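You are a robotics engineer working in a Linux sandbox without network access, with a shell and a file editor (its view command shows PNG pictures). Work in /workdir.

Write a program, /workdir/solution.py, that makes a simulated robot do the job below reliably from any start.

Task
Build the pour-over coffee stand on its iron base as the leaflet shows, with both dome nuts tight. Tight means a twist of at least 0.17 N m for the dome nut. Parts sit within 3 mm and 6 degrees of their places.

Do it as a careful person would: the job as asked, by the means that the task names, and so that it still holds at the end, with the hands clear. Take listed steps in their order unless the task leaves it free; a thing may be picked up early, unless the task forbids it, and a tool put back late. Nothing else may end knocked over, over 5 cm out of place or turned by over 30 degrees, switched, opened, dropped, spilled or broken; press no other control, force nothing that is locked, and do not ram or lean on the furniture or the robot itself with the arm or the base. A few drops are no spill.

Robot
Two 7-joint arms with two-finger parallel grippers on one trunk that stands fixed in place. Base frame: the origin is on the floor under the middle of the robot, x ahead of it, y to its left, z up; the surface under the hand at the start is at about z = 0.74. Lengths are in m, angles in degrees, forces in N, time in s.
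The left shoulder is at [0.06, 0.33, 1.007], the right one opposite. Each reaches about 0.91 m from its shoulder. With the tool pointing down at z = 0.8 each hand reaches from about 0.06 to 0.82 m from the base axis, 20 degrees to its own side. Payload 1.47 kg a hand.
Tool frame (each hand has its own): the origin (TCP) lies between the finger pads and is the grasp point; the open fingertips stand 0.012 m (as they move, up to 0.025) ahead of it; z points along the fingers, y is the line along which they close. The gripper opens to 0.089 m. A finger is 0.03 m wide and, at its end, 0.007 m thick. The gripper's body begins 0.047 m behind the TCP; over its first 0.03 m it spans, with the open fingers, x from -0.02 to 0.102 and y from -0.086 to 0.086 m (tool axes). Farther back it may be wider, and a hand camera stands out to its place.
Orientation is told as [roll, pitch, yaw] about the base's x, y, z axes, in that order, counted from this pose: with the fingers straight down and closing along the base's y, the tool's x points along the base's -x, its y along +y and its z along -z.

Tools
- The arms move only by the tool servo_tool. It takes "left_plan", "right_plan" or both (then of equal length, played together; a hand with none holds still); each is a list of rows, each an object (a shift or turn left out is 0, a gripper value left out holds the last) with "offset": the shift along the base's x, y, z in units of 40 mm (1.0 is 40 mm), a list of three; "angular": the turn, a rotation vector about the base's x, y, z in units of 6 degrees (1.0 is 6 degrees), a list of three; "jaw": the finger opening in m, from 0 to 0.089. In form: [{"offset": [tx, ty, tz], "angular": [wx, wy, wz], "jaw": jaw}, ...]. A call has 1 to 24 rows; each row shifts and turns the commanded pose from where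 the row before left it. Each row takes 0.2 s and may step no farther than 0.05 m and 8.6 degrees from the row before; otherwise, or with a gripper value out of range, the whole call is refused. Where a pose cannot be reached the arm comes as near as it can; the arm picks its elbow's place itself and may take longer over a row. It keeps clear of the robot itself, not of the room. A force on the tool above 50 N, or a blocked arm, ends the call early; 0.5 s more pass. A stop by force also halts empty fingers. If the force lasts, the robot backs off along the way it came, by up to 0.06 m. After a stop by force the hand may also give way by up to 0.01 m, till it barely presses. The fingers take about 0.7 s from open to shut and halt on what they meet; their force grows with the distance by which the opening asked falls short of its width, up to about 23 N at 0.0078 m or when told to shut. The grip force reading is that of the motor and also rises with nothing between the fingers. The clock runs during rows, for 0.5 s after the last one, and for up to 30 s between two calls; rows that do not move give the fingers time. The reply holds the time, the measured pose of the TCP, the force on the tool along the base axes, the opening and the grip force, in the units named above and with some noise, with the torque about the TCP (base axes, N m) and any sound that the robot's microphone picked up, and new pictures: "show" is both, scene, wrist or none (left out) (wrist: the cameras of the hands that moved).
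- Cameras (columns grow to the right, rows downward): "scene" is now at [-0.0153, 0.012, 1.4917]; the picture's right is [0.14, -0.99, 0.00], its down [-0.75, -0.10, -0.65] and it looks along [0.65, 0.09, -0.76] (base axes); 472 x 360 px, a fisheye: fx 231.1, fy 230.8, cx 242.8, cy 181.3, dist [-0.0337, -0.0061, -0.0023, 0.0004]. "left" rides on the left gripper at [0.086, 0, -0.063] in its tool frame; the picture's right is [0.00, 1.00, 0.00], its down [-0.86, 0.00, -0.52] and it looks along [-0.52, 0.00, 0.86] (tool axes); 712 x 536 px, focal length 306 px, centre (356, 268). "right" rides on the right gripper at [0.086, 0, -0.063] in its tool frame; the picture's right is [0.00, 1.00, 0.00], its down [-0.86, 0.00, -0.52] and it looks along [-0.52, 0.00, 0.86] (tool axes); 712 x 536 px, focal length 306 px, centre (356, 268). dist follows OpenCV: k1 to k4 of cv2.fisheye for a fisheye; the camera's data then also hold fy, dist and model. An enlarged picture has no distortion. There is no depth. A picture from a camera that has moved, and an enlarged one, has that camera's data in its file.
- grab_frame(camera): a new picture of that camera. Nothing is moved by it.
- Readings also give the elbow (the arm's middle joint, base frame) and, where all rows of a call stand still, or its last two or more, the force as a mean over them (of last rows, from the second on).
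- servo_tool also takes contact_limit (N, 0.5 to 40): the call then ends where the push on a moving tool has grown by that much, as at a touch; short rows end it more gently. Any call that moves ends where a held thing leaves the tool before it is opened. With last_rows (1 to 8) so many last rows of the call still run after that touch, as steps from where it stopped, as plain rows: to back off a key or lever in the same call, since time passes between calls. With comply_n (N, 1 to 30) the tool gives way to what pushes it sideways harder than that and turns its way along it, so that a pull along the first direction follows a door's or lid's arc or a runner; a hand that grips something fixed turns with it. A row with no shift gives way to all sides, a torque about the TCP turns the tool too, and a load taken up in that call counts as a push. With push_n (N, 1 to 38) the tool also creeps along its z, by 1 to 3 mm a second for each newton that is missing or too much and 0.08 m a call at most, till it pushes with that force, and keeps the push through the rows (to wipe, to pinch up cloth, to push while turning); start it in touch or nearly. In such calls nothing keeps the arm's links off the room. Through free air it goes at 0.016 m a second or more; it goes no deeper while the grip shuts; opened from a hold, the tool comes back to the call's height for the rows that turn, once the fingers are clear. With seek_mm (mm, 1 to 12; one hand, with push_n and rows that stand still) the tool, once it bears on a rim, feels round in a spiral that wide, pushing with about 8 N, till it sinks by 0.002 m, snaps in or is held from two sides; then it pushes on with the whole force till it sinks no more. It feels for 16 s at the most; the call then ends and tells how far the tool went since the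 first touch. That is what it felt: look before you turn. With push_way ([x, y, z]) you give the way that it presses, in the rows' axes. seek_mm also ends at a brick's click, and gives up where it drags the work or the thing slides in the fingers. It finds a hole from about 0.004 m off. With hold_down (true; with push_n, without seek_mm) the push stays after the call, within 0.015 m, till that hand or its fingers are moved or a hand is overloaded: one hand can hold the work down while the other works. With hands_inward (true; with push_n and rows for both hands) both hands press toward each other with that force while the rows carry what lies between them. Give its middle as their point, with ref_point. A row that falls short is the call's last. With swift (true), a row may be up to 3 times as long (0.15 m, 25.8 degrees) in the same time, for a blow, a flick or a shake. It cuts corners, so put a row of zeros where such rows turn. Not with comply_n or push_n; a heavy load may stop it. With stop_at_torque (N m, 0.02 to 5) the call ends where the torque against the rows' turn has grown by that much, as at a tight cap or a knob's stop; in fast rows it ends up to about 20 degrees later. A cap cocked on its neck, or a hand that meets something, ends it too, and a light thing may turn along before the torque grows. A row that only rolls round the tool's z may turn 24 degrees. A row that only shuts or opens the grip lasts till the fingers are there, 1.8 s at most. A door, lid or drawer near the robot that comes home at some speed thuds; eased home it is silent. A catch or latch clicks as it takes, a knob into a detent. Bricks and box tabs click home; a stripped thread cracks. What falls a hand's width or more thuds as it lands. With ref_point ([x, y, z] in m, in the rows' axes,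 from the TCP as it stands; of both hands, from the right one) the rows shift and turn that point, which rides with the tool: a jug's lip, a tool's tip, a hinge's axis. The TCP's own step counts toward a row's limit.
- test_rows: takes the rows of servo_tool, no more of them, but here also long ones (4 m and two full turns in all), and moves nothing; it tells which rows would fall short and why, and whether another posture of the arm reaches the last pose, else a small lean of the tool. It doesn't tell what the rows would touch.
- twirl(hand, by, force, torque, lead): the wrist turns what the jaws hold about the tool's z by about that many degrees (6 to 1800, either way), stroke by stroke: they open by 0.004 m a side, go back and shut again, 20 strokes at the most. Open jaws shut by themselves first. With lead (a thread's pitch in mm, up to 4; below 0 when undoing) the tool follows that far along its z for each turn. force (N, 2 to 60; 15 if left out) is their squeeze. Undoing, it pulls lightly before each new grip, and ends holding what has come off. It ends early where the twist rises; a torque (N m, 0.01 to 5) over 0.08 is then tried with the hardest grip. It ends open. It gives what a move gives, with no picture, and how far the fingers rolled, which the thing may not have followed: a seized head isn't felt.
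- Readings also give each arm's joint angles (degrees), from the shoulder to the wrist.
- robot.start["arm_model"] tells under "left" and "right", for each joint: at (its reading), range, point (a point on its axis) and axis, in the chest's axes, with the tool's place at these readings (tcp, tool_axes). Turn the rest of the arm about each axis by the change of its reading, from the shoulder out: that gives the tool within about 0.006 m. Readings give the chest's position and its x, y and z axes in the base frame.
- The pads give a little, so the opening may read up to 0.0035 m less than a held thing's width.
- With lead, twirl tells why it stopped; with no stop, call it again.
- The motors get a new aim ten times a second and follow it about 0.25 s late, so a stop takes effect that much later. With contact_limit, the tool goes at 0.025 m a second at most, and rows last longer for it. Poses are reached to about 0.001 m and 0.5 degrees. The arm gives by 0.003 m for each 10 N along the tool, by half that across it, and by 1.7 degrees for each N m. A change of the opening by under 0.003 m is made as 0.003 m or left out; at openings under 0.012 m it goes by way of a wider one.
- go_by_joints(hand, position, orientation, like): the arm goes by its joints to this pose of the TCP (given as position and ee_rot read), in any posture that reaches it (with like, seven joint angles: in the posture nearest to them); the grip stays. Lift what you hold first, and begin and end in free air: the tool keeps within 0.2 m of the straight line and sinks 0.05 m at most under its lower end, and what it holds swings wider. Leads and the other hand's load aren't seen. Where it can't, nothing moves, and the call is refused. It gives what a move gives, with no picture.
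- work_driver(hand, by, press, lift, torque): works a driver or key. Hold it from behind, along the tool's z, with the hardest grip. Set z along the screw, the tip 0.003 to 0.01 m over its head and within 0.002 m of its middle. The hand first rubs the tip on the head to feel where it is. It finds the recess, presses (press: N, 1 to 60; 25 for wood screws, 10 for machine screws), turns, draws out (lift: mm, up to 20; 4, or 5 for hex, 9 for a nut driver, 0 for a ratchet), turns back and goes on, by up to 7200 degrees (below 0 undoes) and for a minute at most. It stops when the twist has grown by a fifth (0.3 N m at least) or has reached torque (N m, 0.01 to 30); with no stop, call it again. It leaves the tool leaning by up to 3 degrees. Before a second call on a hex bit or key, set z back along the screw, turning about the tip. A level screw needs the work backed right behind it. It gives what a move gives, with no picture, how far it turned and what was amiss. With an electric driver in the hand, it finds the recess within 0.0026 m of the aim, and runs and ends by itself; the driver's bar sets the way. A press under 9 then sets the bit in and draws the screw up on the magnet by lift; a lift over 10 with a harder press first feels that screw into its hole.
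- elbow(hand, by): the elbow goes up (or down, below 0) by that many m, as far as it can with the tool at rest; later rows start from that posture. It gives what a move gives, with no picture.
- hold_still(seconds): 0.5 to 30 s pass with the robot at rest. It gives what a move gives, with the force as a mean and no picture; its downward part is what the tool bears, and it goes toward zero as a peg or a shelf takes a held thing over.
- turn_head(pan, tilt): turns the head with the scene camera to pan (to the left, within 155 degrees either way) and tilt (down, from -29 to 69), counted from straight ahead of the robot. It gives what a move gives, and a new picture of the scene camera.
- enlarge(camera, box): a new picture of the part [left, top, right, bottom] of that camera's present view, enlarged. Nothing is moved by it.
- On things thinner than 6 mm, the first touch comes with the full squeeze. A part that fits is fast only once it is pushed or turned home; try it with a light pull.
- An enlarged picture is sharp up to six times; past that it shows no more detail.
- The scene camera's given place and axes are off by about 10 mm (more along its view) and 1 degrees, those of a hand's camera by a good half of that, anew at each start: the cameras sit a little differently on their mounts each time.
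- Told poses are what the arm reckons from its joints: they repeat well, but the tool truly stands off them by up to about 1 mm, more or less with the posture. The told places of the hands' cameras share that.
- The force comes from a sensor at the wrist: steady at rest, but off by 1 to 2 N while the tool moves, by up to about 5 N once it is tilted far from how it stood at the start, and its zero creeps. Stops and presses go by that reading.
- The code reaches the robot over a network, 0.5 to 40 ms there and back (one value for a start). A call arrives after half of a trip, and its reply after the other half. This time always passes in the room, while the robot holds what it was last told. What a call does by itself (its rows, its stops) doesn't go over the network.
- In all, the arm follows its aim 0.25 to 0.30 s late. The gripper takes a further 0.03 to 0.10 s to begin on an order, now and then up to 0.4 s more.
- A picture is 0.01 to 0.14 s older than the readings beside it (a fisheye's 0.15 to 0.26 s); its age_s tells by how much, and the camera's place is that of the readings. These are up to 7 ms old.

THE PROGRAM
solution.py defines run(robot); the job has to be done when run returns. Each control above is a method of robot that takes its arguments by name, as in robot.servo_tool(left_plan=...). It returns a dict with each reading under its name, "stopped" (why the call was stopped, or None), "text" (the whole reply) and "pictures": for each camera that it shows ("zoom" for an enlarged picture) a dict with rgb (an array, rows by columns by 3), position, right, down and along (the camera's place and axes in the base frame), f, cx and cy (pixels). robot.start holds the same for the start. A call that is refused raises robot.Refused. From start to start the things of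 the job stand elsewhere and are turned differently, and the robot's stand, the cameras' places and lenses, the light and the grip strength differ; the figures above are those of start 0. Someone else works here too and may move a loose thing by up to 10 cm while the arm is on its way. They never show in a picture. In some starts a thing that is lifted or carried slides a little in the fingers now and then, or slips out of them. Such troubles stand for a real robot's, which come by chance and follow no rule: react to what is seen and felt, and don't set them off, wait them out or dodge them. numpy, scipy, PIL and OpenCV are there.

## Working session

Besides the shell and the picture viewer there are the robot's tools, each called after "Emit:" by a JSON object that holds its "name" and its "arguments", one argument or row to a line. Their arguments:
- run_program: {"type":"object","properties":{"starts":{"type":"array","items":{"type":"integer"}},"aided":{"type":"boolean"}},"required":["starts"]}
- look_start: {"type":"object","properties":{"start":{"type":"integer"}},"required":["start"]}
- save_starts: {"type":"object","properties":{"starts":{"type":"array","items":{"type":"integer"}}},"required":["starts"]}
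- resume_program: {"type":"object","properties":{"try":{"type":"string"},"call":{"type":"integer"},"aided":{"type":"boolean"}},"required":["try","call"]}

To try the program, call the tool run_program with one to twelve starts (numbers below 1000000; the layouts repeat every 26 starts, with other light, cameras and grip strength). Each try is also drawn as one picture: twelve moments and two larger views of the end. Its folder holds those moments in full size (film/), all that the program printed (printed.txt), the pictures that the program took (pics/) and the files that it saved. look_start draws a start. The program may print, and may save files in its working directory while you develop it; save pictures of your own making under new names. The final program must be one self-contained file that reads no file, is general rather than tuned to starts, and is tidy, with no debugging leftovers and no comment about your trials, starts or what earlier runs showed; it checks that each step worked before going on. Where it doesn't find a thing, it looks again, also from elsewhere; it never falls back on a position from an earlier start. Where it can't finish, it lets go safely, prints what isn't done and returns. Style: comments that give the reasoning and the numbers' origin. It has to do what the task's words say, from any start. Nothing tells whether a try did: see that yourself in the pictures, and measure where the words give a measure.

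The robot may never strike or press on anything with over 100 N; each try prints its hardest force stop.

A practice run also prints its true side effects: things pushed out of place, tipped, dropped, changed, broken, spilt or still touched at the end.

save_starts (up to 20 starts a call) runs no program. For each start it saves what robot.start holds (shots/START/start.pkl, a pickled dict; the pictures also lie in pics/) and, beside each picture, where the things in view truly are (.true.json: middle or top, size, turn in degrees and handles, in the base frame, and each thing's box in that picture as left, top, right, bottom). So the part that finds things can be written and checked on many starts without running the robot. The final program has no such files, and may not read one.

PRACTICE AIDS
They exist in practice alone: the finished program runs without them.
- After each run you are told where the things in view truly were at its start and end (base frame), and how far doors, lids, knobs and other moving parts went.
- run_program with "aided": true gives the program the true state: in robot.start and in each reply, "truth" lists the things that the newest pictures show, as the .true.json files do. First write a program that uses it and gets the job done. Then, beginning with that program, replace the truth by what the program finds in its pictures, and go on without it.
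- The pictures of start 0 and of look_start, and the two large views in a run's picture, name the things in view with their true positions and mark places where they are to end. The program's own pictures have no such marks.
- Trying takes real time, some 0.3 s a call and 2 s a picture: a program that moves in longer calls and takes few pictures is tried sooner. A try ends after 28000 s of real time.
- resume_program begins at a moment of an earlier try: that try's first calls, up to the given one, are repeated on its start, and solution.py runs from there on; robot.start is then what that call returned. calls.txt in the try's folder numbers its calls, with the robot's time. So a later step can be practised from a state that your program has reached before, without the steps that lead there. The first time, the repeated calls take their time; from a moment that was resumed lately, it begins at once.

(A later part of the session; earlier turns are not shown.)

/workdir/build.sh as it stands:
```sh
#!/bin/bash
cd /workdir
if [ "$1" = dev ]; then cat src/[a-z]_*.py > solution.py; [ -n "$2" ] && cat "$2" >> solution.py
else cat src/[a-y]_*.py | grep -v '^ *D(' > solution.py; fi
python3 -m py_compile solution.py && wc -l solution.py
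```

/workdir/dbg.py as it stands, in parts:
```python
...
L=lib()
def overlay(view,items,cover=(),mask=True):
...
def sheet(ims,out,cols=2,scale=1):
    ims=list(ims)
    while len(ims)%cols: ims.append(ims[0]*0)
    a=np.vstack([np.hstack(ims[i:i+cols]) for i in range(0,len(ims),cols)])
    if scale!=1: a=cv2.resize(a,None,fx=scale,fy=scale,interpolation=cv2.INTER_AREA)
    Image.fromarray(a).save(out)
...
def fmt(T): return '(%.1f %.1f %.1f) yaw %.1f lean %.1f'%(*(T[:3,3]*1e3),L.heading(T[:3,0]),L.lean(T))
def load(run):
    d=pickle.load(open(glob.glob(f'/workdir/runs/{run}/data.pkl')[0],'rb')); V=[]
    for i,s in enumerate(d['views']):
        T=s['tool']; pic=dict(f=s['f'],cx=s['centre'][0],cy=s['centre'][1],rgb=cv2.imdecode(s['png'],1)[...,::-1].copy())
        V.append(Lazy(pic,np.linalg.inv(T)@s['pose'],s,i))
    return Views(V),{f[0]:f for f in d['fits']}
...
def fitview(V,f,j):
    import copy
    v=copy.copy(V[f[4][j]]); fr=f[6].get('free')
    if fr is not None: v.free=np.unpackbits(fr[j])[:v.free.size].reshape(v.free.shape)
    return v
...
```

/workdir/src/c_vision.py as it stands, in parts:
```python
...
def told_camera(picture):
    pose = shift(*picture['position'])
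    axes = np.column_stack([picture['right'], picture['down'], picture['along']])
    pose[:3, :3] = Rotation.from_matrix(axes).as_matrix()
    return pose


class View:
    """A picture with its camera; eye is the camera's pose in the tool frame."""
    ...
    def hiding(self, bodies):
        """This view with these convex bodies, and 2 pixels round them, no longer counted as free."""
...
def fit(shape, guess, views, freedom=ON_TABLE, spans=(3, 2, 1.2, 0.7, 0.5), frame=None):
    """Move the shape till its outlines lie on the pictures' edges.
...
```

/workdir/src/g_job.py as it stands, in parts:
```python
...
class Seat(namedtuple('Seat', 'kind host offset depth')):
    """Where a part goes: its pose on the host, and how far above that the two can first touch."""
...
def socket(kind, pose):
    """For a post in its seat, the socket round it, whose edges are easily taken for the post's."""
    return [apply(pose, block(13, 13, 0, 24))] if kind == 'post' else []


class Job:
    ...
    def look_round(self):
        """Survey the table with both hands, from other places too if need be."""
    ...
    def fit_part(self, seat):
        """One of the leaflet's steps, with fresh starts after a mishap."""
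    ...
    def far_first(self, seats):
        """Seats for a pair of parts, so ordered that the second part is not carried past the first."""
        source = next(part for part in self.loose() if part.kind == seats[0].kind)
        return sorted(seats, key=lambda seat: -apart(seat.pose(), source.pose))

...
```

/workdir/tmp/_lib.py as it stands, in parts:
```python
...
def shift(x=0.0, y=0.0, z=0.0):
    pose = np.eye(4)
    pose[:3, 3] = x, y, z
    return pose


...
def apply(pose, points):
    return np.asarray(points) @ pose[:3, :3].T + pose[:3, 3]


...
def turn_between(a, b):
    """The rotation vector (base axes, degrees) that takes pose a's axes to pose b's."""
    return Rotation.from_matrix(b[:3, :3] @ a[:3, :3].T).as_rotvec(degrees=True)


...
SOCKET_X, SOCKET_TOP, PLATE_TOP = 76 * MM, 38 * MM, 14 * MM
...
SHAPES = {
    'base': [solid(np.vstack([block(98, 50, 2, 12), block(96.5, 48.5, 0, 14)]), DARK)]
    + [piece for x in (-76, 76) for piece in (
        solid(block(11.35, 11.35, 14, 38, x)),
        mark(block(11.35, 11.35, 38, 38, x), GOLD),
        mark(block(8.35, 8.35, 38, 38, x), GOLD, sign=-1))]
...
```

```bash
cd /workdir && rm -rf runs/045_start{40001,51234,62345}/pics && cat > tmp/onepost.py <<'E'
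def dev(robot):
    job=Job(robot); job.look_round()
    base=job.stand[0]
    for seat in job.far_first([Seat('post', base, shift(x, 0, PLATE_TOP), SOCKET_TOP - PLATE_TOP) for x in (SOCKET_X,-SOCKET_X)]):
        job.fit_part(seat)
E
./build.sh dev tmp/onepost.py
```

```text
1708 solution.py
```

Emit:
{"name": "run_program", "arguments": {
  "starts": [84567],
  "aided": true
}}

```text
start 84567: the program ran to its end; ended at 158 s after 115 calls; force stops 0; side effects: none; picture: runs/046_start84567/film.png
truly, at the start (base frame, m): iron stand base middle [0.664, -0.007, 0.759], turned -81.0 degrees; walnut post middle [0.775, 0.09, 0.814], turned -90.0 degrees; walnut post middle [0.775, 0.03, 0.814], turned -90.0 degrees; glass beaker middle [0.648, 0.193, 0.786], turned 128.0 degrees; brass bridge middle [0.535, 0.091, 0.758], turned -91.0 degrees; teal dripper middle [0.473, -0.203, 0.773], turned -26.0 degrees; mesh filter middle [0.714, -0.176, 0.772], turned -3.0 degrees; dome nut middle [0.589, 0.294, 0.75], turned -97.0 degrees; dome nut middle [0.728, 0.269, 0.75], turned 87.0 degrees; crank grip middle [0.565, -0.288, 0.758], turned -90.0 degrees; bridge rest middle [0.535, 0.091, 0.747], turned -91.0 degrees; crank nut middle [0.645, -0.278, 0.749], turned -90.0 degrees; crank spacer middle [0.645, -0.335, 0.744], turned -90.0 degrees; mill crank middle [0.565, -0.391, 0.751], turned -90.0 degrees; red tape gun middle [0.569, 0.454, 0.769], turned 10.0 degrees; spoked bearing ring middle [0.725, -0.298, 0.75], turned -90.0 degrees
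truly, at the end (base frame, m): iron stand base middle [0.664, -0.007, 0.759], turned -81.0 degrees; walnut post middle [0.676, -0.083, 0.82], turned -81.0 degrees; walnut post middle [0.652, 0.068, 0.82], turned -81.0 degrees; glass beaker middle [0.648, 0.193, 0.786], turned 128.0 degrees; brass bridge middle [0.535, 0.091, 0.758], turned -91.0 degrees; teal dripper middle [0.473, -0.203, 0.773], turned -26.0 degrees; mesh filter middle [0.714, -0.176, 0.772], turned -3.0 degrees; dome nut middle [0.589, 0.294, 0.75], turned -97.0 degrees; dome nut middle [0.728, 0.269, 0.75], turned 87.0 degrees; bridge rest middle [0.535, 0.091, 0.747], turned -91.0 degrees; post holder middle [0.775, 0.06, 0.756], turned -90.0 degrees; crank grip middle [0.565, -0.288, 0.758], turned -90.0 degrees; crank nut middle [0.645, -0.278, 0.749], turned -90.0 degrees; ring burr middle [0.56, -0.628, 0.75], turned -90.0 degrees; leaflet middle [0.919, 0.004, 0.873], turned -90.0 degrees; spoked bearing ring middle [0.725, -0.298, 0.75], turned -90.0 degrees
truly, parts that move: brown carton back bottom flap turns from 90 (shut) to 0 (open) degrees: 0 at the start, 0 to 0 on the way, 0 at the end; brown carton right bottom flap turns from 90 (shut) to 0 (open) degrees: -0 at the start, -0 to -0 on the way, -0 at the end; brown carton back wall turns from 90 (shut) to 0 (open) degrees: 178 at the start, 178 to 178 on the way, 178 at the end; brown carton right wall turns from 90 (shut) to 0 (open) degrees: 2 at the start, 2 to 2 on the way, 2 at the end; brown carton front bottom flap turns from 90 (shut) to 0 (open) degrees: 0 at the start, 0 to 0 on the way, 0 at the end; brown carton left bottom flap turns from 90 (shut) to 0 (open) degrees: 0 at the start, 0 to 0 on the way, 0 at the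 end
```

```bash
cd /workdir && cp final_v4.py solution.py && sed -n '/STEP 1/,$p' runs/046_start84567/log.txt | cut -c1-260 | head -120
```

```text
STEP 1 post call 45 real 56
PLAN post left 5.1 grip 0 0 270 (774.6 89.9 747.7) yaw -1.5 lean 0.0 
46 t64 L swing<fly  [760.2, 91.8, 1020.0] F [-0.5, 0.3, 0.0] T [-0.03, -0.06, -0.03] jaw 88.9/0 q [19, 30, 2, 79, -20, 37, 32]  
47 t65 L settle<take  [760.1, 90.8, 1019.9] F [-0.2, 0.3, -0.2] T [-0.02, -0.05, -0.02] jaw 88.9/0 q [19, 30, 2, 79, -20, 37, 32]  
  fit#3 expect/see dripper v[14] sup 0.00 n 0 moved [0. 0. 0.] (472.8 -203.5 739.2) yaw 0.8 lean 0.0
  fit#4 expect/see dripper v[14] sup 0.00 n 0 moved [0. 0. 0.] (468.8 -207.5 739.2) yaw 0.8 lean 0.0
  SEE dripper kept 0.00 [0. 0. 0.] slid 0.00 [-4. -4.  0.] 0
  fit#5 expect/see filter v[14] sup 0.93 n 187 moved [ 0.2 -0.  -0.2] (713.3 -176.6 738.6) yaw -0.4 lean 0.0
  fit#6 expect/see filter v[14] sup 0.93 n 187 moved [ 0.2 -0.  -0.2] (713.3 -176.6 738.6) yaw -0.5 lean 0.0
  SEE filter kept 0.93 [ 0.2 -0.  -0.2] slid 0.93 [ 0.2 -0.  -0.2] 187
  fit#7 expect/see bridge v[14] sup 0.00 n 0 moved [0. 0. 0.] (535.3 91.2 753.7) yaw 89.4 lean 0.0
  fit#8 expect/see bridge v[14] sup 0.00 n 0 moved [0. 0. 0.] (531.3 87.2 753.7) yaw 89.4 lean 0.0
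  SEE bridge kept 0.00 [0. 0. 0.] slid 0.00 [-4. -4.  0.] 0
  fit#9 expect/see post v[14] sup 0.77 n 53 moved [ 0.2 -0.6  0.1] (774.7 29.2 747.7) yaw 2.6 lean 0.0
  fit#10 expect/see post v[14] sup 0.72 n 53 moved [ 0.   0.9 -0.1] (774.6 28.7 747.6) yaw 2.5 lean 0.0
  SEE post kept 0.77 [ 0.2 -0.6  0.1] slid 0.72 [ 0.  -1.1 -0.1] 53
  fit#11 expect/see post v[14] sup 1.00 n 40 moved [ 0.2  0.1 -0. ] (774.8 90.0 747.7) yaw -1.5 lean 0.0
  fit#12 expect/see post v[14] sup 1.00 n 40 moved [0.2 0.1 0. ] (774.8 90.0 747.7) yaw -1.3 lean 0.0
  SEE post kept 1.00 [ 0.2  0.1 -0. ] slid 1.00 [0.2 0.1 0. ] 40
  fit#13 expect/see beaker v[14] sup 0.86 n 117 moved [-0.  -0.  -0.2] (648.1 193.3 739.7) yaw -0.7 lean 0.0
  fit#14 expect/see beaker v[14] sup 0.85 n 117 moved [-0.1  0.  -0.3] (648.0 193.3 739.7) yaw -0.4 lean 0.0
  SEE beaker kept 0.86 [-0.  -0.  -0.2] slid 0.85 [-0.1  0.  -0.3] 117
  fit#15 expect/see nut v[14] sup 0.00 n 0 moved [0. 0. 0.] (588.8 293.9 740.2) yaw -0.3 lean 0.0
  fit#16 expect/see nut v[14] sup 0.00 n 0 moved [0. 0. 0.] (584.8 289.9 740.2) yaw -0.3 lean 0.0
  SEE nut kept 0.00 [0. 0. 0.] slid 0.00 [-4. -4.  0.] 0
  fit#17 expect/see nut v[14] sup 0.96 n 23 moved [ 0.1 -0.1 -0.1] (728.3 269.5 740.0) yaw -0.1 lean 0.0
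  fit#18 expect/see nut v[14] sup 0.95 n 22 moved [ 0.3 -0.7 -0. ] (728.5 267.9 740.0) yaw -0.3 lean 0.0
  SEE nut kept 0.96 [ 0.1 -0.1 -0.1] slid 0.95 [ 0.3 -1.7 -0. ] 22
49 t67 L take<fetch  [759.9, 90.2, 924.5] F [-0.1, 0.0, -0.2] T [0.03, -0.04, 0.01] jaw 40.3/0 q [20, 35, 0, 87, -24, 25, 37]  
  fit#19 locate/see post v[15, 16] sup 0.92 n 226 moved [ 0.  -0.2 -1. ] (774.6 89.7 746.7) yaw -0.6 lean 0.0
  fit#20 locate/see post v[15, 16] sup 0.93 n 226 moved [ 0.  -0.2 -1. ] (774.6 89.7 746.7) yaw -0.4 lean 0.0
  SEE post kept 0.92 [ 0.  -0.2 -1. ] slid 0.93 [ 0.  -0.2 -1. ] 226
52 t68 L take<fetch  [759.9, 89.6, 923.2] F [-0.5, 0.2, 0.1] T [0.01, -0.05, -0.01] jaw 40.3/0 q [21, 36, -1, 86, -24, 25, 38]  
53 t71 L feel<take {'contact_limit': 5} [760.4, 89.5, 867.3] F [-0.3, 0.2, 0.1] T [-0.02, -0.04, -0.02] jaw 40.3/0 q [23, 41, -4, 88, -26, 19, 42]  
54 t73 L feel<take {'contact_limit': 5} [775.0, 89.4, 846.6] F [-0.3, 0.0, 0.0] T [0.03, -0.04, 0.01] jaw 40.3/0 q [22, 45, -4, 83, -25, 19, 41]  
  fit#21 take/see post v[17] sup 0.81 n 121 moved [-0.5 -0.1 -0.1] (774.2 89.6 746.6) yaw -0.3 lean 0.0
  fit#22 take/see post v[17] sup 0.81 n 121 moved [-0.5 -0.1 -0.3] (774.1 89.6 746.5) yaw -0.0 lean 0.0
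  SEE post kept 0.81 [-0.5 -0.1 -0.1] slid 0.81 [-0.5 -0.1 -0.3] 121
56 t74 L set_jaw<take  [774.8, 89.5, 846.1] F [-0.4, 0.2, 0.1] T [0.0, -0.05, 0.0] jaw 16.1/28 q [22, 45, -4, 83, -25, 19, 41]  
57 t76 L travel<put  [774.6, 89.4, 879.2] F [-0.2, -0.2, -0.2] T [0.04, -0.03, 0.01] jaw 16.1/27 q [21, 42, -2, 83, -24, 22, 39]  
58 t78 L travel<put  [774.4, 89.3, 980.7] F [-0.5, 0.0, -0.5] T [0.02, -0.08, 0.0] jaw 16.1/28 q [20, 35, 0, 78, -20, 34, 33]  
59 t81 L travel<put  [651.4, -86.9, 980.8] F [-0.4, 0.3, -0.5] T [-0.01, -0.08, -0.03] jaw 16.1/28 q [45, 35, -6, 75, -30, 50, 67]  
60 t82 L travel<put  [651.4, -87.2, 890.9] F [0.1, -0.2, 0.0] T [0.03, 0.03, 0.02] jaw 16.1/28 q [46, 40, -8, 81, -34, 40, 73]  
  fit#23 put/measure_grip post v[18, 19] sup 0.97 n 108 moved [ 0.2 -0.2  1.3] (651.6 -87.1 792.9) yaw 9.3 lean 0.1
  GRIP [ 1.   0.2 -0.9] [-0. -0. -0.]
  fit#24 locate/see base v[18, 19] sup 0.96 n 924 moved [ 0.3  0.1 -0.7] (663.9 -7.7 738.0) yaw 99.1 lean 0.0
  fit#25 locate/see base v[18, 19] sup 0.96 n 923 moved [ 0.3  0.1 -0.8] (663.9 -7.7 738.0) yaw 99.1 lean 0.0
  SEE base kept 0.96 [ 0.3  0.1 -0.7] slid 0.96 [ 0.3  0.1 -0.8] 923
63 t84 L put<bring  [676.0, -82.9, 888.9] F [-0.6, 0.2, -0.4] T [0.0, -0.08, -0.03] jaw 16.1/27 q [44, 44, -7, 75, -32, 40, 70]  
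64 t85 L edge_in<put  [688.2, -65.8, 885.6] F [-0.2, -0.2, -0.2] T [0.05, -0.03, 0.03] jaw 16.1/28 q [32, 42, 2, 77, -20, 36, 60]  
65 t88 L feel<edge_in {'contact_limit': 3} [687.9, -66.2, 873.6] F [0.2, -0.2, 0.9] T [0.01, 0.0, 0.02] jaw 16.1/28 q [32, 43, 1, 78, -20, 34, 60] STOP stopped in row 13 (left hand): TOUCH 
66 t90 L edge_in<put  [690.2, -62.6, 873.7] F [-1.9, -1.4, -0.7] T [-0.08, 0.1, 0.01] jaw 16.1/28 q [32, 43, 2, 78, -20, 34, 59]  
67 t91 L feel<edge_in {'contact_limit': 3} [690.7, -62.1, 873.5] F [-1.0, -0.7, -0.4] T [-0.06, -0.01, -0.01] jaw 16.1/28 q [32, 43, 2, 78, -20, 34, 59] STOP stopped in row 5 (left hand): TOUCH 
  dip 0.1
68 t93 L edge_in<put  [677.5, -81.1, 874.0] F [-1.2, -0.6, -0.6] T [-0.03, 0.06, -0.01] jaw 16.1/28 q [44, 45, -7, 76, -31, 38, 70]  
69 t95 L feel<edge_in {'contact_limit': 5} [676.7, -82.4, 870.8] F [-0.3, 0.5, 0.0] T [0.07, -0.03, 0.01] jaw 16.1/28 q [44, 45, -8, 76, -32, 38, 70]  
70 t95 L edge_in<put  [676.2, -82.6, 870.7] F [0.6, 1.0, -0.1] T [0.15, -0.2, 0.01] jaw 16.1/27 q [44, 45, -8, 76, -32, 38, 71]  
71 t99 L feel<put {'contact_limit': 5} [676.5, -82.7, 852.4] F [0.6, 1.4, 0.7] T [0.16, -0.16, 0.01] jaw 16.1/28 q [44, 47, -8, 76, -32, 36, 72] STOP stopped in row 14 (left hand): TOUCH 
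  left True True 2.36 [0.61 0.02]
72 t100 L settle<put  [676.2, -82.8, 852.4] F [1.7, 1.6, 0.6] T [0.2, -0.21, 0.01] jaw 16.1/28 q [45, 47, -9, 77, -32, 36, 72]  
73 t101 L set_jaw<release  [675.7, -83.5, 852.1] F [-0.4, -0.3, 0.0] T [0.05, -0.06, 0.03] jaw 29.9/0 q [45, 47, -9, 76, -32, 36, 72]  
74 t102 L release<bring  [661.4, -86.0, 872.1] F [-0.7, 0.2, -0.1] T [0.0, -0.09, -0.01] jaw 29.9/0 q [46, 43, -9, 79, -33, 38, 73]  
75 t103 L release<bring  [661.2, -85.9, 931.0] F [-0.1, 0.0, 0.2] T [0.01, -0.01, 0.01] jaw 29.9/0 q [45, 39, -7, 77, -31, 44, 68]  
76 t104 L fly<inspect  [661.2, -86.0, 1020.3] F [-0.2, 0.0, 0.4] T [0.02, 0.0, 0.0] jaw 29.9/0 q [45, 36, -6, 68, -27, 54, 62]  
77 t109 L swing<fly  [575.1, -23.4, 1019.8] F [-0.3, -0.5, 0.1] T [0.08, -0.06, 0.0] jaw 29.9/0 q [29, 32, 8, 64, -4, 83, -133]  
78 t110 L set_jaw<inspect  [574.9, -23.6, 1019.8] F [-0.2, -0.2, 0.1] T [0.05, -0.04, 0.01] jaw 88.9/0 q [29, 32, 8, 64, -4, 83, -133]  
  fit#26 locate/see base v[20] sup 0.98 n 337 moved [0.8 0.5 0.3] (664.7 -7.2 738.3) yaw 99.2 lean 0.0
  fit#27 locate/see base v[20] sup 0.99 n 337 moved [ 0.  -0.4  0. ] (665.0 -7.1 738.0) yaw 99.3 lean 0.0
  SEE base kept 0.98 [0.8 0.5 0.3] slid 0.99 [1.  0.6 0. ] 337
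  fit#28 fit_part/inspect post v[20, 21] sup 0.97 n 188 moved [-0.1 -0.4  0.1] (676.8 -82.6 752.4) yaw 9.5 lean 0.1
  SITS post 0.97 188 (-0.2 -0.4 0.1) yaw 0.5 lean 0.1
STEP 2 post call 80 real 126
PLAN post left 12.5 grip 0 0 270 (774.6 29.8 747.7) yaw 2.7 lean 0.0 
81 t114 L swing<fly  [760.2, 28.8, 1020.1] F [-0.4, 0.2, 0.0] T [0.0, -0.06, -0.02] jaw 88.9/0 q [33, 38, -10, 67, -15, 44, 37]  
82 t115 L settle<take  [760.1, 28.8, 1020.0] F [-0.5, 0.0, 0.3] T [0.01, -0.05, -0.01] jaw 88.9/0 q [33, 38, -10, 67, -15, 44, 37]  
  fit#29 expect/see dripper v[22] sup 0.00 n 0 moved [0. 0. 0.] (472.8 -203.5 739.2) yaw 0.8 lean 0.0
  fit#30 expect/see dripper v[22] sup 0.00 n 0 moved [0. 0. 0.] (468.8 -207.5 739.2) yaw 0.8 lean 0.0
  SEE dripper kept 0.00 [0. 0. 0.] slid 0.00 [-4. -4.  0.] 0
  fit#31 expect/see filter v[22] sup 0.89 n 101 moved [ 0.2 -0.  -0.1] (713.3 -176.6 738.7) yaw -0.3 lean 0.0
  fit#32 expect/see filter v[22] sup 0.89 n 101 moved [ 0.2 -0.1 -0.1] (713.3 -176.6 738.7) yaw -0.7 lean 0.0
  SEE filter kept 0.89 [ 0.2 -0.  -0.1] slid 0.89 [ 0.2 -0.1 -0.1] 101
  fit#33 expect/see bridge v[22] sup 0.00 n 0 moved [0. 0. 0.] (535.3 91.2 753.7) yaw 89.4 lean 0.0
  fit#34 expect/see bridge v[22] sup 0.00 n 0 moved [0. 0. 0.] (531.3 87.2 753.7) yaw 89.4 lean 0.0
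  SEE bridge kept 0.00 [0. 0. 0.] slid 0.00 [-4. -4.  0.] 0
  fit#35 expect/see post v[22] sup 0.95 n 40 moved [ 0.4  0.1 -0. ] (775.0 29.9 747.6) yaw 2.7 lean 0.0
  fit#36 expect/see post v[22] sup 0.95 n 40 moved [0.4 0.1 0. ] (775.0 29.9 747.7) yaw 1.7 lean 0.0
  SEE post kept 0.95 [ 0.4  0.1 -0. ] slid 0.95 [0.4 0.1 0. ] 40
  fit#37 expect/see beaker v[22] sup 0.89 n 35 moved [ 0.1 -0.  -0. ] (648.1 193.3 739.9) yaw -0.8 lean 0.0
  fit#38 expect/see beaker v[22] sup 0.89 n 35 moved [ 0.2 -0.1 -0. ] (648.2 193.2 739.9) yaw -0.9 lean 0.0
  SEE beaker kept 0.89 [ 0.1 -0.  -0. ] slid 0.89 [ 0.2 -0.1 -0. ] 35
  fit#39 expect/see nut v[22] sup 1.00 n 7 moved [-0.2 -0.1  0. ] (588.5 293.8 740.3) yaw -0.3 lean 0.0
  fit#40 expect/see nut v[22] sup 1.00 n 7 moved [-0.2  0.4  0. ] (588.5 293.3 740.2) yaw -0.3 lean 0.0
  SEE nut kept 1.00 [-0.2 -0.1  0. ] slid 1.00 [-0.2 -0.6  0. ] 7
  fit#41 expect/see nut v[22] sup 0.88 n 25 moved [0.2 0.1 0. ] (728.4 269.7 740.1) yaw -0.1 lean 0.0
  fit#42 expect/see nut v[22] sup 0.80 n 25 moved [ 0.2  0.  -0. ] (728.3 269.6 740.1) yaw -0.1 lean 0.0
  SEE nut kept 0.88 [0.2 0.1 0. ] slid 0.80 [ 0.2  0.  -0. ] 25
84 t117 L take<fetch  [759.9, 28.9, 924.3] F [-0.4, 0.1, 0.2] T [0.0, -0.03, -0.01] jaw 39.5/0 q [34, 42, -11, 76, -17, 32, 42]  
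  fit#43 locate/see post v[23, 24] sup 0.90 n 226 moved [ 0.1  0.1 -0.5] (774.7 29.9 747.1) yaw 0.6 lean 0.0
  fit#44 locate/see post v[23, 24] sup 0.89 n 226 moved [ 0.1  0.1 -0.6] (774.7 29.9 747.0) yaw 0.3 lean 0.0
  SEE post kept 0.90 [ 0.1  0.1 -0.5] slid 0.89 [ 0.1  0.1 -0.6] 226
87 t118 L take<fetch  [760.7, 29.1, 923.9] F [-0.2, 0.0, 0.5] T [0.02, 0.0, 0.0] jaw 39.5/0 q [33, 42, -10, 77, -17, 30, 40]  
88 t121 L feel<take {'contact_limit': 5} [760.6, 29.6, 867.7] F [-0.5, 0.0, -0.1] T [0.01, -0.07, -0.01] jaw 39.5/0 q [33, 46, -12, 79, -18, 24, 43]  
89 t123 L feel<take {'contact_limit': 5} [775.3, 29.8, 847.0] F [-0.5, 0.0, 0.1] T [0.01, -0.05, -0.01] jaw 39.5/0 q [32, 51, -11, 74, -17, 24, 42]  
  fit#45 take/see post v[25] sup 0.79 n 121 moved [-0.2 -0.  -0.2] (774.5 29.9 746.9) yaw 0.5 lean 0.0
  fit#46 take/see post v[25] sup 0.79 n 121 moved [-0.3 -0.1 -0.4] (774.4 29.8 746.8) yaw 0.3 lean 0.0
  SEE post kept 0.79 [-0.2 -0.  -0.2] slid 0.79 [-0.3 -0.1 -0.4] 121
91 t124 L set_jaw<take  [775.3, 29.8, 847.0] F [-0.5, 0.1, 0.2] T [0.0, -0.04, -0.01] jaw 16.1/28 q [32, 51, -11, 74, -17, 24, 42]  
92 t126 L travel<put  [774.9, 29.6, 878.9] F [-0.2, 0.0, -0.5] T [0.0, -0.04, -0.01] jaw 16.1/28 q [32, 48, -10, 74, -16, 27, 40]  
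93 t127 L travel<put  [774.7, 30.1, 900.3] F [-0.5, 0.2, 0.2] T [-0.02, -0.02, -0.02] jaw 16.1/28 q [32, 46, -10, 73, -16, 29, 39]  
94 t130 L travel<put  [628.4, 64.4, 900.6] F [-0.2, -0.3, -0.2] T [0.06, -0.02, 0.02] jaw 16.1/29 q [52, 22, -26, 113, -31, 22, 66]  
95 t131 L travel<put  [628.9, 63.2, 891.3] F [-0.1, -0.1, -0.3] T [0.04, -0.03, 0.02] jaw 16.1/28 q [52, 23, -26, 113, -32, 21, 67]  
  fit#47 put/measure_grip post v[26, 27] sup 0.98 n 108 moved [0.1 0.  0.4] (628.1 63.2 791.9) yaw 9.2 lean 0.2
  GRIP [ 0.3  0.1 -0.3] [ 0. -0.  0.]
  fit#48 locate/see base v[26, 27] sup 0.94 n 813 moved [-0.9 -0.6  0.5] (663.8 -7.8 738.8) yaw 99.2 lean 0.0
  fit#49 locate/see base v[26, 27] sup 0.94 n 813 moved [0.1 0.4 0.4] (663.8 -7.8 738.7) yaw 99.2 lean 0.0
  SEE base kept 0.94 [-0.9 -0.6  0.5] slid 0.94 [-0.9 -0.6  0.4] 813
98 t132 L put<bring  [653.2, 66.9, 891.7] F [-0.2, 0.0, -0.3] T [0.01, -0.07, 0.01] jaw 16.1/28 q [49, 26, -24, 108, -29, 21, 63]  
99 t133 L edge_in<put  [665.0, 84.0, 888.1] F [-0.1, 0.4, -0.2] T [-0.05, -0.02, -0.02] jaw 16.1/28 q [29, 25, -7, 107, -7, 21, 42]  
100 t137 L feel<edge_in {'contact_limit': 3} [664.7, 84.2, 874.2] F [-0.3, 0.1, 0.6] T [-0.01, -0.03, 0.0] jaw 16.1/28 q [29, 26, -7, 107, -7, 19, 42] STOP stopped in row 15 (left hand): TOUCH 
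101 t138 L edge_in<put  [667.1, 87.9, 874.2] F [-2.2, -1.7, 0.2] T [-0.13, 0.22, 0.0] jaw 16.1/28 q [28, 26, -6, 107, -6, 20, 41]  
```

```bash
cd /workdir && cat > solution.py <<'E'
def run(robot):
    s=robot.start
    print(s['text'][:900])
    r=robot.grab_frame(camera='left')
    for t in r.get('truth') or []:
        if 'post' in str(t) or 'stand base' in str(t): print(t)
E
```

```text
(no output)
```

Emit:
{"name": "resume_program", "arguments": {
  "try": "045_start84567",
  "call": 97,
  "aided": true
}}

```text
start 84567: the program ran to its end; ended at 135 s after 1 calls; force stops 0; side effects: po post0 is still touched; picture: runs/047_start84567/film.png
truly, at the start (base frame, m): iron stand base middle [0.664, -0.007, 0.759], turned -81.0 degrees; walnut post middle [0.775, 0.09, 0.814], turned -90.0 degrees; walnut post middle [0.775, 0.03, 0.814], turned -90.0 degrees; glass beaker middle [0.648, 0.193, 0.786], turned 128.0 degrees; brass bridge middle [0.535, 0.091, 0.758], turned -91.0 degrees; teal dripper middle [0.473, -0.203, 0.773], turned -26.0 degrees; mesh filter middle [0.714, -0.176, 0.772], turned -3.0 degrees; dome nut middle [0.589, 0.294, 0.75], turned -97.0 degrees; dome nut middle [0.728, 0.269, 0.75], turned 87.0 degrees; crank grip middle [0.565, -0.288, 0.758], turned -90.0 degrees; bridge rest middle [0.535, 0.091, 0.747], turned -91.0 degrees; crank nut middle [0.645, -0.278, 0.749], turned -90.0 degrees; crank spacer middle [0.645, -0.335, 0.744], turned -90.0 degrees; mill crank middle [0.565, -0.391, 0.751], turned -90.0 degrees; red tape gun middle [0.569, 0.454, 0.769], turned 10.0 degrees; spoked bearing ring middle [0.725, -0.298, 0.75], turned -90.0 degrees
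truly, at the end (base frame, m): iron stand base middle [0.664, -0.007, 0.759], turned -81.0 degrees; walnut post middle [0.677, -0.082, 0.82], turned -81.0 degrees; walnut post middle [0.775, 0.03, 0.814], turned -90.0 degrees; glass beaker middle [0.648, 0.193, 0.786], turned 128.0 degrees; brass bridge middle [0.535, 0.091, 0.758], turned -91.0 degrees; teal dripper middle [0.473, -0.203, 0.773], turned -26.0 degrees; mesh filter middle [0.714, -0.176, 0.772], turned -3.0 degrees; post holder middle [0.775, 0.06, 0.756], turned -90.0 degrees; crank nut middle [0.645, -0.278, 0.749], turned -90.0 degrees; spoked bearing ring middle [0.725, -0.298, 0.75], turned -90.0 degrees; leaflet middle [0.919, 0.004, 0.873], turned -90.0 degrees; bridge rest middle [0.535, 0.091, 0.747], turned -91.0 degrees; crank grip middle [0.565, -0.288, 0.758], turned -90.0 degrees; crank spacer middle [0.645, -0.335, 0.744], turned -90.0 degrees; copper hopper middle [0.735, -0.39, 0.767], turned -90.0 degrees; grind setting ring middle [0.645, -0.4, 0.75], turned -90.0 degrees
truly, parts that move: brown carton back bottom flap turns from 90 (shut) to 0 (open) degrees: 0 at the start, 0 to 0 on the way, 0 at the end; brown carton right bottom flap turns from 90 (shut) to 0 (open) degrees: -0 at the start, -0 to -0 on the way, -0 at the end; brown carton back wall turns from 90 (shut) to 0 (open) degrees: 178 at the start, 178 to 178 on the way, 178 at the end; brown carton right wall turns from 90 (shut) to 0 (open) degrees: 2 at the start, 2 to 2 on the way, 2 at the end; brown carton front bottom flap turns from 90 (shut) to 0 (open) degrees: 0 at the start, 0 to 0 on the way, 0 at the end; brown carton left bottom flap turns from 90 (shut) to 0 (open) degrees: 0 at the start, 0 to 0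 on the way, 0 at the end
time: 135.4
left_position: [0.6788, -0.0823, 0.8526]
left_ee_rot: [-0.2, 33.5, -171.0]
left_ft_force: [-4.0, -0.5, 3.4]
left_ft_torque: [-0.05, 0.17, 0.0]
left_grip_width: 0.0161
left_grip_force: 28.0
left_joint angles: [43.5, 48.0, -7.3, 75.0, -31.8, 38.6, 70.7]
left_elbow: [0.2481, 0.1608, 1.1642]
right_position: [0.3203, -0.6199, 1.0499]
right_ee_rot: [0.0, -0.2, 135.2]
right_ft_force: [-0.2, 0.5, -0.1]
right_ft_torque: [-0.07, -0.03, -0.01]
right_grip_width: 0.0889
right_grip_force: 0.1
right_joint angles: [-46.1, -17.2, -1.7, 120.8, -0.5, 76.6, -2.8]
right_elbow: [0.0339, -0.3052, 1.302]
left joints allow a turn about the tool's z of: [260.0, -140.0]
chest position: [-0.0001, -0.0001, 1.007]
chest axes: [[1.0, 0.0, 0.0002], [0.0, 1.0, 0.0], [-0.0002, 0.0, 1.0]]
head pan, tilt: [-4.9, 48.0]
{'name': 'iron stand base', 'centre': [0.664, -0.007, 0.759], 'size': [0.196, 0.1, 0.038], 'yaw': -81.0, 'tilt': 0, 'foot_top_z': [0.74, 0.778]}
{'name': 'walnut post', 'centre': [0.677, -0.082, 0.82], 'size': [0.016, 0.016, 0.132], 'yaw': -81.0, 'tilt': 1, 'foot_top_z': [0.754, 0.886]}
{'name': 'walnut post', 'centre': [0.775, 0.03, 0.814], 'size': [0.016, 0.016, 0.132], 'yaw': -90.0, 'tilt': 0, 'foot_top_z': [0.748, 0.88]}
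{'name': 'post holder', 'centre': [0.775, 0.06, 0.756], 'size': [0.11, 0.056, 0.032], 'yaw': -90.0, 'tilt': 0, 'foot_top_z': [0.74, 0.772]}
```

```bash
cd /workdir && cp final_v4.py solution.py && cat dbg.py | head -70; cat runs/045_start84567/pics/073_zoom.json; cat runs/045_start84567/pics/072_left.json; tail -3 runs/047_start84567/printed.txt | cut -c1-100; grep -n -i "stop" runs/047_start84567/printed.txt
```

```text
import numpy as np,cv2,pickle,json,glob,sys
from PIL import Image
def lib(*parts):
    import types
    m=types.ModuleType('lib'); src=''.join(open(f).read() for f in sorted(glob.glob('/workdir/src/[a-y]_*.py')))
    sys.modules['lib']=m; open('/workdir/tmp/_lib.py','w').write(src); exec(compile(src,'/workdir/tmp/_lib.py','exec'),m.__dict__); return m
L=lib()
def overlay(view,items,cover=(),mask=True):
    im=view.rgb.copy()
    if mask:
        m=view.hiding(cover).free; e=cv2.morphologyEx(m,cv2.MORPH_GRADIENT,np.ones((2,2),np.uint8))>0; im[e]=(0,120,255)
    for shape,T in items:
        shape=L.SHAPES[shape] if isinstance(shape,str) else shape
        ln=L.outline(shape,T,view,view.hiding(cover).free,5)
        if not len(ln.points): continue
        sc=view.scale(ln.points); off,seen=L.nearest_edges(view,ln,np.maximum(0.0005*sc,2.))
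        ok=seen&(abs(off)<1.5*np.hypot(0.7,0.0002*sc))
        for u,o in zip(view.project(ln.points),ok): cv2.circle(im,tuple(((u-0.5)*8).astype(int)),7,(0,255,0) if o else (255,0,255),-1,cv2.LINE_AA,3)
    return im
def sheet(ims,out,cols=2,scale=1):
    ims=list(ims)
    while len(ims)%cols: ims.append(ims[0]*0)
    a=np.vstack([np.hstack(ims[i:i+cols]) for i in range(0,len(ims),cols)])
    if scale!=1: a=cv2.resize(a,None,fx=scale,fy=scale,interpolation=cv2.INTER_AREA)
    Image.fromarray(a).save(out)
def oldviews(run,start,hand):
    out=[]
    for p in pickle.load(open(f'runs/{run}_start{start}/shots.pkl','rb')):
        if p['hand']==hand:
            T=np.eye(4);T[:3,3],T[:3,:3]=p['pose']; out.append(L.View(p,None,T,p['jaw']))
    return out
NAMES={'iron stand base':'base','walnut post':'post','glass beaker':'beaker','brass bridge':'bridge','teal dripper':'dripper','mesh filter':'filter','dome nut':'nut'}
def truth(s):
    d={}
    for c in ('scene','left','right'):
        for t in json.load(open(f'/workdir/shots/{s%26}/pics/000_{c}.true.json'))['things']:
            if t['name'] in NAMES: d[(t['name'],tuple(t['centre']))]=(NAMES[t['name']],L.shift(*t['centre'][:2],t['foot_top_z'][0])@L.spin(z=t['yaw']))
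    return list(d.values())
def fmt(T): return '(%.1f %.1f %.1f) yaw %.1f lean %.1f'%(*(T[:3,3]*1e3),L.heading(T[:3,0]),L.lean(T))
def load(run):
    d=pickle.load(open(glob.glob(f'/workdir/runs/{run}/data.pkl')[0],'rb')); V=[]
    for i,s in enumerate(d['views']):
        T=s['tool']; pic=dict(f=s['f'],cx=s['centre'][0],cy=s['centre'][1],rgb=cv2.imdecode(s['png'],1)[...,::-1].copy())
        V.append(Lazy(pic,np.linalg.inv(T)@s['pose'],s,i))
    return Views(V),{f[0]:f for f in d['fits']}
class Lazy:
    def __init__(s,pic,M,d,i): s.a=(pic,M,d,i); s.v=None
    def get(s):
        if s.v is None:
            pic,M,d,i=s.a; s.v=L.View(pic,d['tool'],M,d['opening']); s.v.side=d['side']; s.v.id=i
        return s.v
class Views:
    def __init__(s,V): s.V=V
    def __len__(s): return len(s.V)
    def __getitem__(s,i): return [v.get() for v in s.V[i]] if isinstance(i,slice) else s.V[i].get()
def fitview(V,f,j):
    import copy
    v=copy.copy(V[f[4][j]]); fr=f[6].get('free')
    if fr is not None: v.free=np.unpackbits(fr[j])[:v.free.size].reshape(v.free.shape)
    return v
if __name__=='__main__':
    # dbg.py RUN scale cols items...   item: fN (fit N, all its views), fN:k (its k-th view) or vN (view)
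    V,F=load(sys.argv[1]); ims=[]
    for it in sys.argv[4:]:
        if it[0]=='v': ims.append(V[int(it[1:])].rgb.copy()); cv2.putText(ims[-1],it,(5,20),0,0.7,(255,255,255),2)
        else:
            n,name,sh,g,ids,a,k,T=F[int(it[1:].split(':')[0])]
            ks=[int(it.split(':')[1])] if ':' in it else range(min(3,len(ids)))
            for j in ks:
                v=fitview(V,F[n],j)
{"position": [0.6854, -0.0801, 0.9917], "right": [0.1587, -0.9873, -0.0025], "down": [-0.9848, -0.1581, -0.0716], "along": [0.0703, 0.0138, -0.9975], "f": 1578.0, "cx": 299.3, "cy": -61.8, "age_s": 0.108}{"position": [0.6854, -0.0802, 0.9917], "right": [0.1587, -0.9873, -0.0025], "down": [-0.9848, -0.1581, -0.0716], "along": [0.0704, 0.0138, -0.9975], "f": 306.2, "cx": 356.0, "cy": 268.0, "age_s": 0.111}{'name': 'walnut post', 'centre': [0.677, -0.082, 0.82], 'size': [0.016, 0.016, 0.132], 'yaw': -81.0
{'name': 'walnut post', 'centre': [0.775, 0.03, 0.814], 'size': [0.016, 0.016, 0.132], 'yaw': -90.0,
{'name': 'post holder', 'centre': [0.775, 0.06, 0.756], 'size': [0.11, 0.056, 0.032], 'yaw': -90.0, 
```

```bash
cd /workdir && cat > tmp/o1.py <<'E'
import sys; sys.path.insert(0,'/workdir')
from dbg import *
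import copy
L.D=lambda *a:print(*a); L._fmt=fmt
V,F=load('046_start84567')
st=pickle.load(open('runs/046_start84567/data.pkl','rb'))['states'][0]
a=st['arms'][0]; told=np.array(a['told_eye']); eye=np.array(a['eye'])
print('eye corr',fmt(np.linalg.inv(told)@eye))
f=F[23]; v=V[18]
in0=np.linalg.inv(v.tool)@f[3]; in1=np.linalg.inv(v.tool)@f[7]
base=F[24][7]
d='runs/045_start84567/pics/'
def view(n):
    j=json.load(open(d+n+'.json')); j['rgb']=np.array(Image.open(d+n+'.png').convert('RGB'))
    tool=L.told_camera(j)@np.linalg.inv(told)
    return L.View(j,tool,eye,0.0161)
seat=base@L.shift(-L.SOCKET_X,0,L.PLATE_TOP)
print('seat',fmt(seat))
in_hand=in0; ims=[]
for p in (('072_left','073_zoom'),('089_left','090_zoom'),('104_left','105_zoom'),('120_left','121_zoom'),('135_left','136_zoom')):
    vs=[view(n) for n in p]; tool=vs[0].tool
    hv=[x.hiding(L.socket('post',seat)) for x in vs]
    seen=L.fit(L.SHAPES['post'],tool@in_hand,hv,L.IN_HAND,frame=tool)
    new=np.linalg.inv(tool)@seen.pose
    print(p,'tool',np.round(tool[:3,3]*1e3,1),'sup %.2f n %d'%(seen.support,seen.count),fmt(seen.pose),'vs replay',np.round((np.linalg.inv(in1)@new)[:3,3]*1e3,1),np.round(L.turn_between(in1,new),1))
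    in_hand=new
    ims.append(overlay(hv[1],[('post',seen.pose)]))
    s2=L.fit(L.SHAPES['base'],base,[x.hiding([L.apply(seen.pose,pc.corners) for pc in L.SHAPES['post'] if pc.solid]) for x in vs],L.KNOWN)
    print('   base',fmt(s2.pose),round(s2.support,2)); base=s2.pose
ims.append(overlay(fitview(V,F[23],1),[('post',F[23][7])]))
sheet(ims,'tmp/a.png',3,0.75)
E
python3 tmp/o1.py
```

```text
eye corr (-7.9 -2.8 -13.6) yaw 0.5 lean 0.7
seat (676.0 -82.7 752.0) yaw 99.1 lean 0.0
('072_left', '073_zoom') tool [651.8 -85.4 890.5] sup 0.97 n 109 (651.3 -85.2 792.1) yaw 9.2 lean 0.2 vs replay [-1.   0.  -0.4] [-0.  -0.1 -0. ]
   base (663.7 -7.5 737.9) yaw 99.2 lean 0.0 0.96
('089_left', '090_zoom') tool [654.5 -85.5 896.4] sup 0.97 n 109 (651.8 -85.4 797.9) yaw 8.9 lean 1.1 vs replay [-1.   0.1 -0.5] [ 0.  -0.1  0. ]
   base (663.7 -7.6 737.9) yaw 99.1 lean 0.0 0.98
('104_left', '105_zoom') tool [655.  -84.9 897.6] sup 0.96 n 109 (652.4 -85.4 799.3) yaw 8.9 lean 1.2 vs replay [-0.8  0.1 -0.3] [ 0.  -0.   0.1]
   base (663.6 -7.4 737.9) yaw 99.2 lean 0.0 0.96
('120_left', '121_zoom') tool [655.3 -84.9 899.4] sup 0.96 n 110 (652.8 -84.7 801.1) yaw 9.1 lean 1.1 vs replay [-0.5  0.  -0.3] [-0.   0.1  0. ]
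   base (663.5 -7.5 738.0) yaw 99.1 lean 0.0 0.96
('135_left', '136_zoom') tool [654.6 -84.9 897.5] sup 0.98 n 108 (651.6 -84.7 799.1) yaw 9.0 lean 1.3 vs replay [-0.6  0.1 -0.4] [0.  0.2 0.1]
   base (663.6 -7.7 737.8) yaw 99.2 lean 0.0 0.96
```

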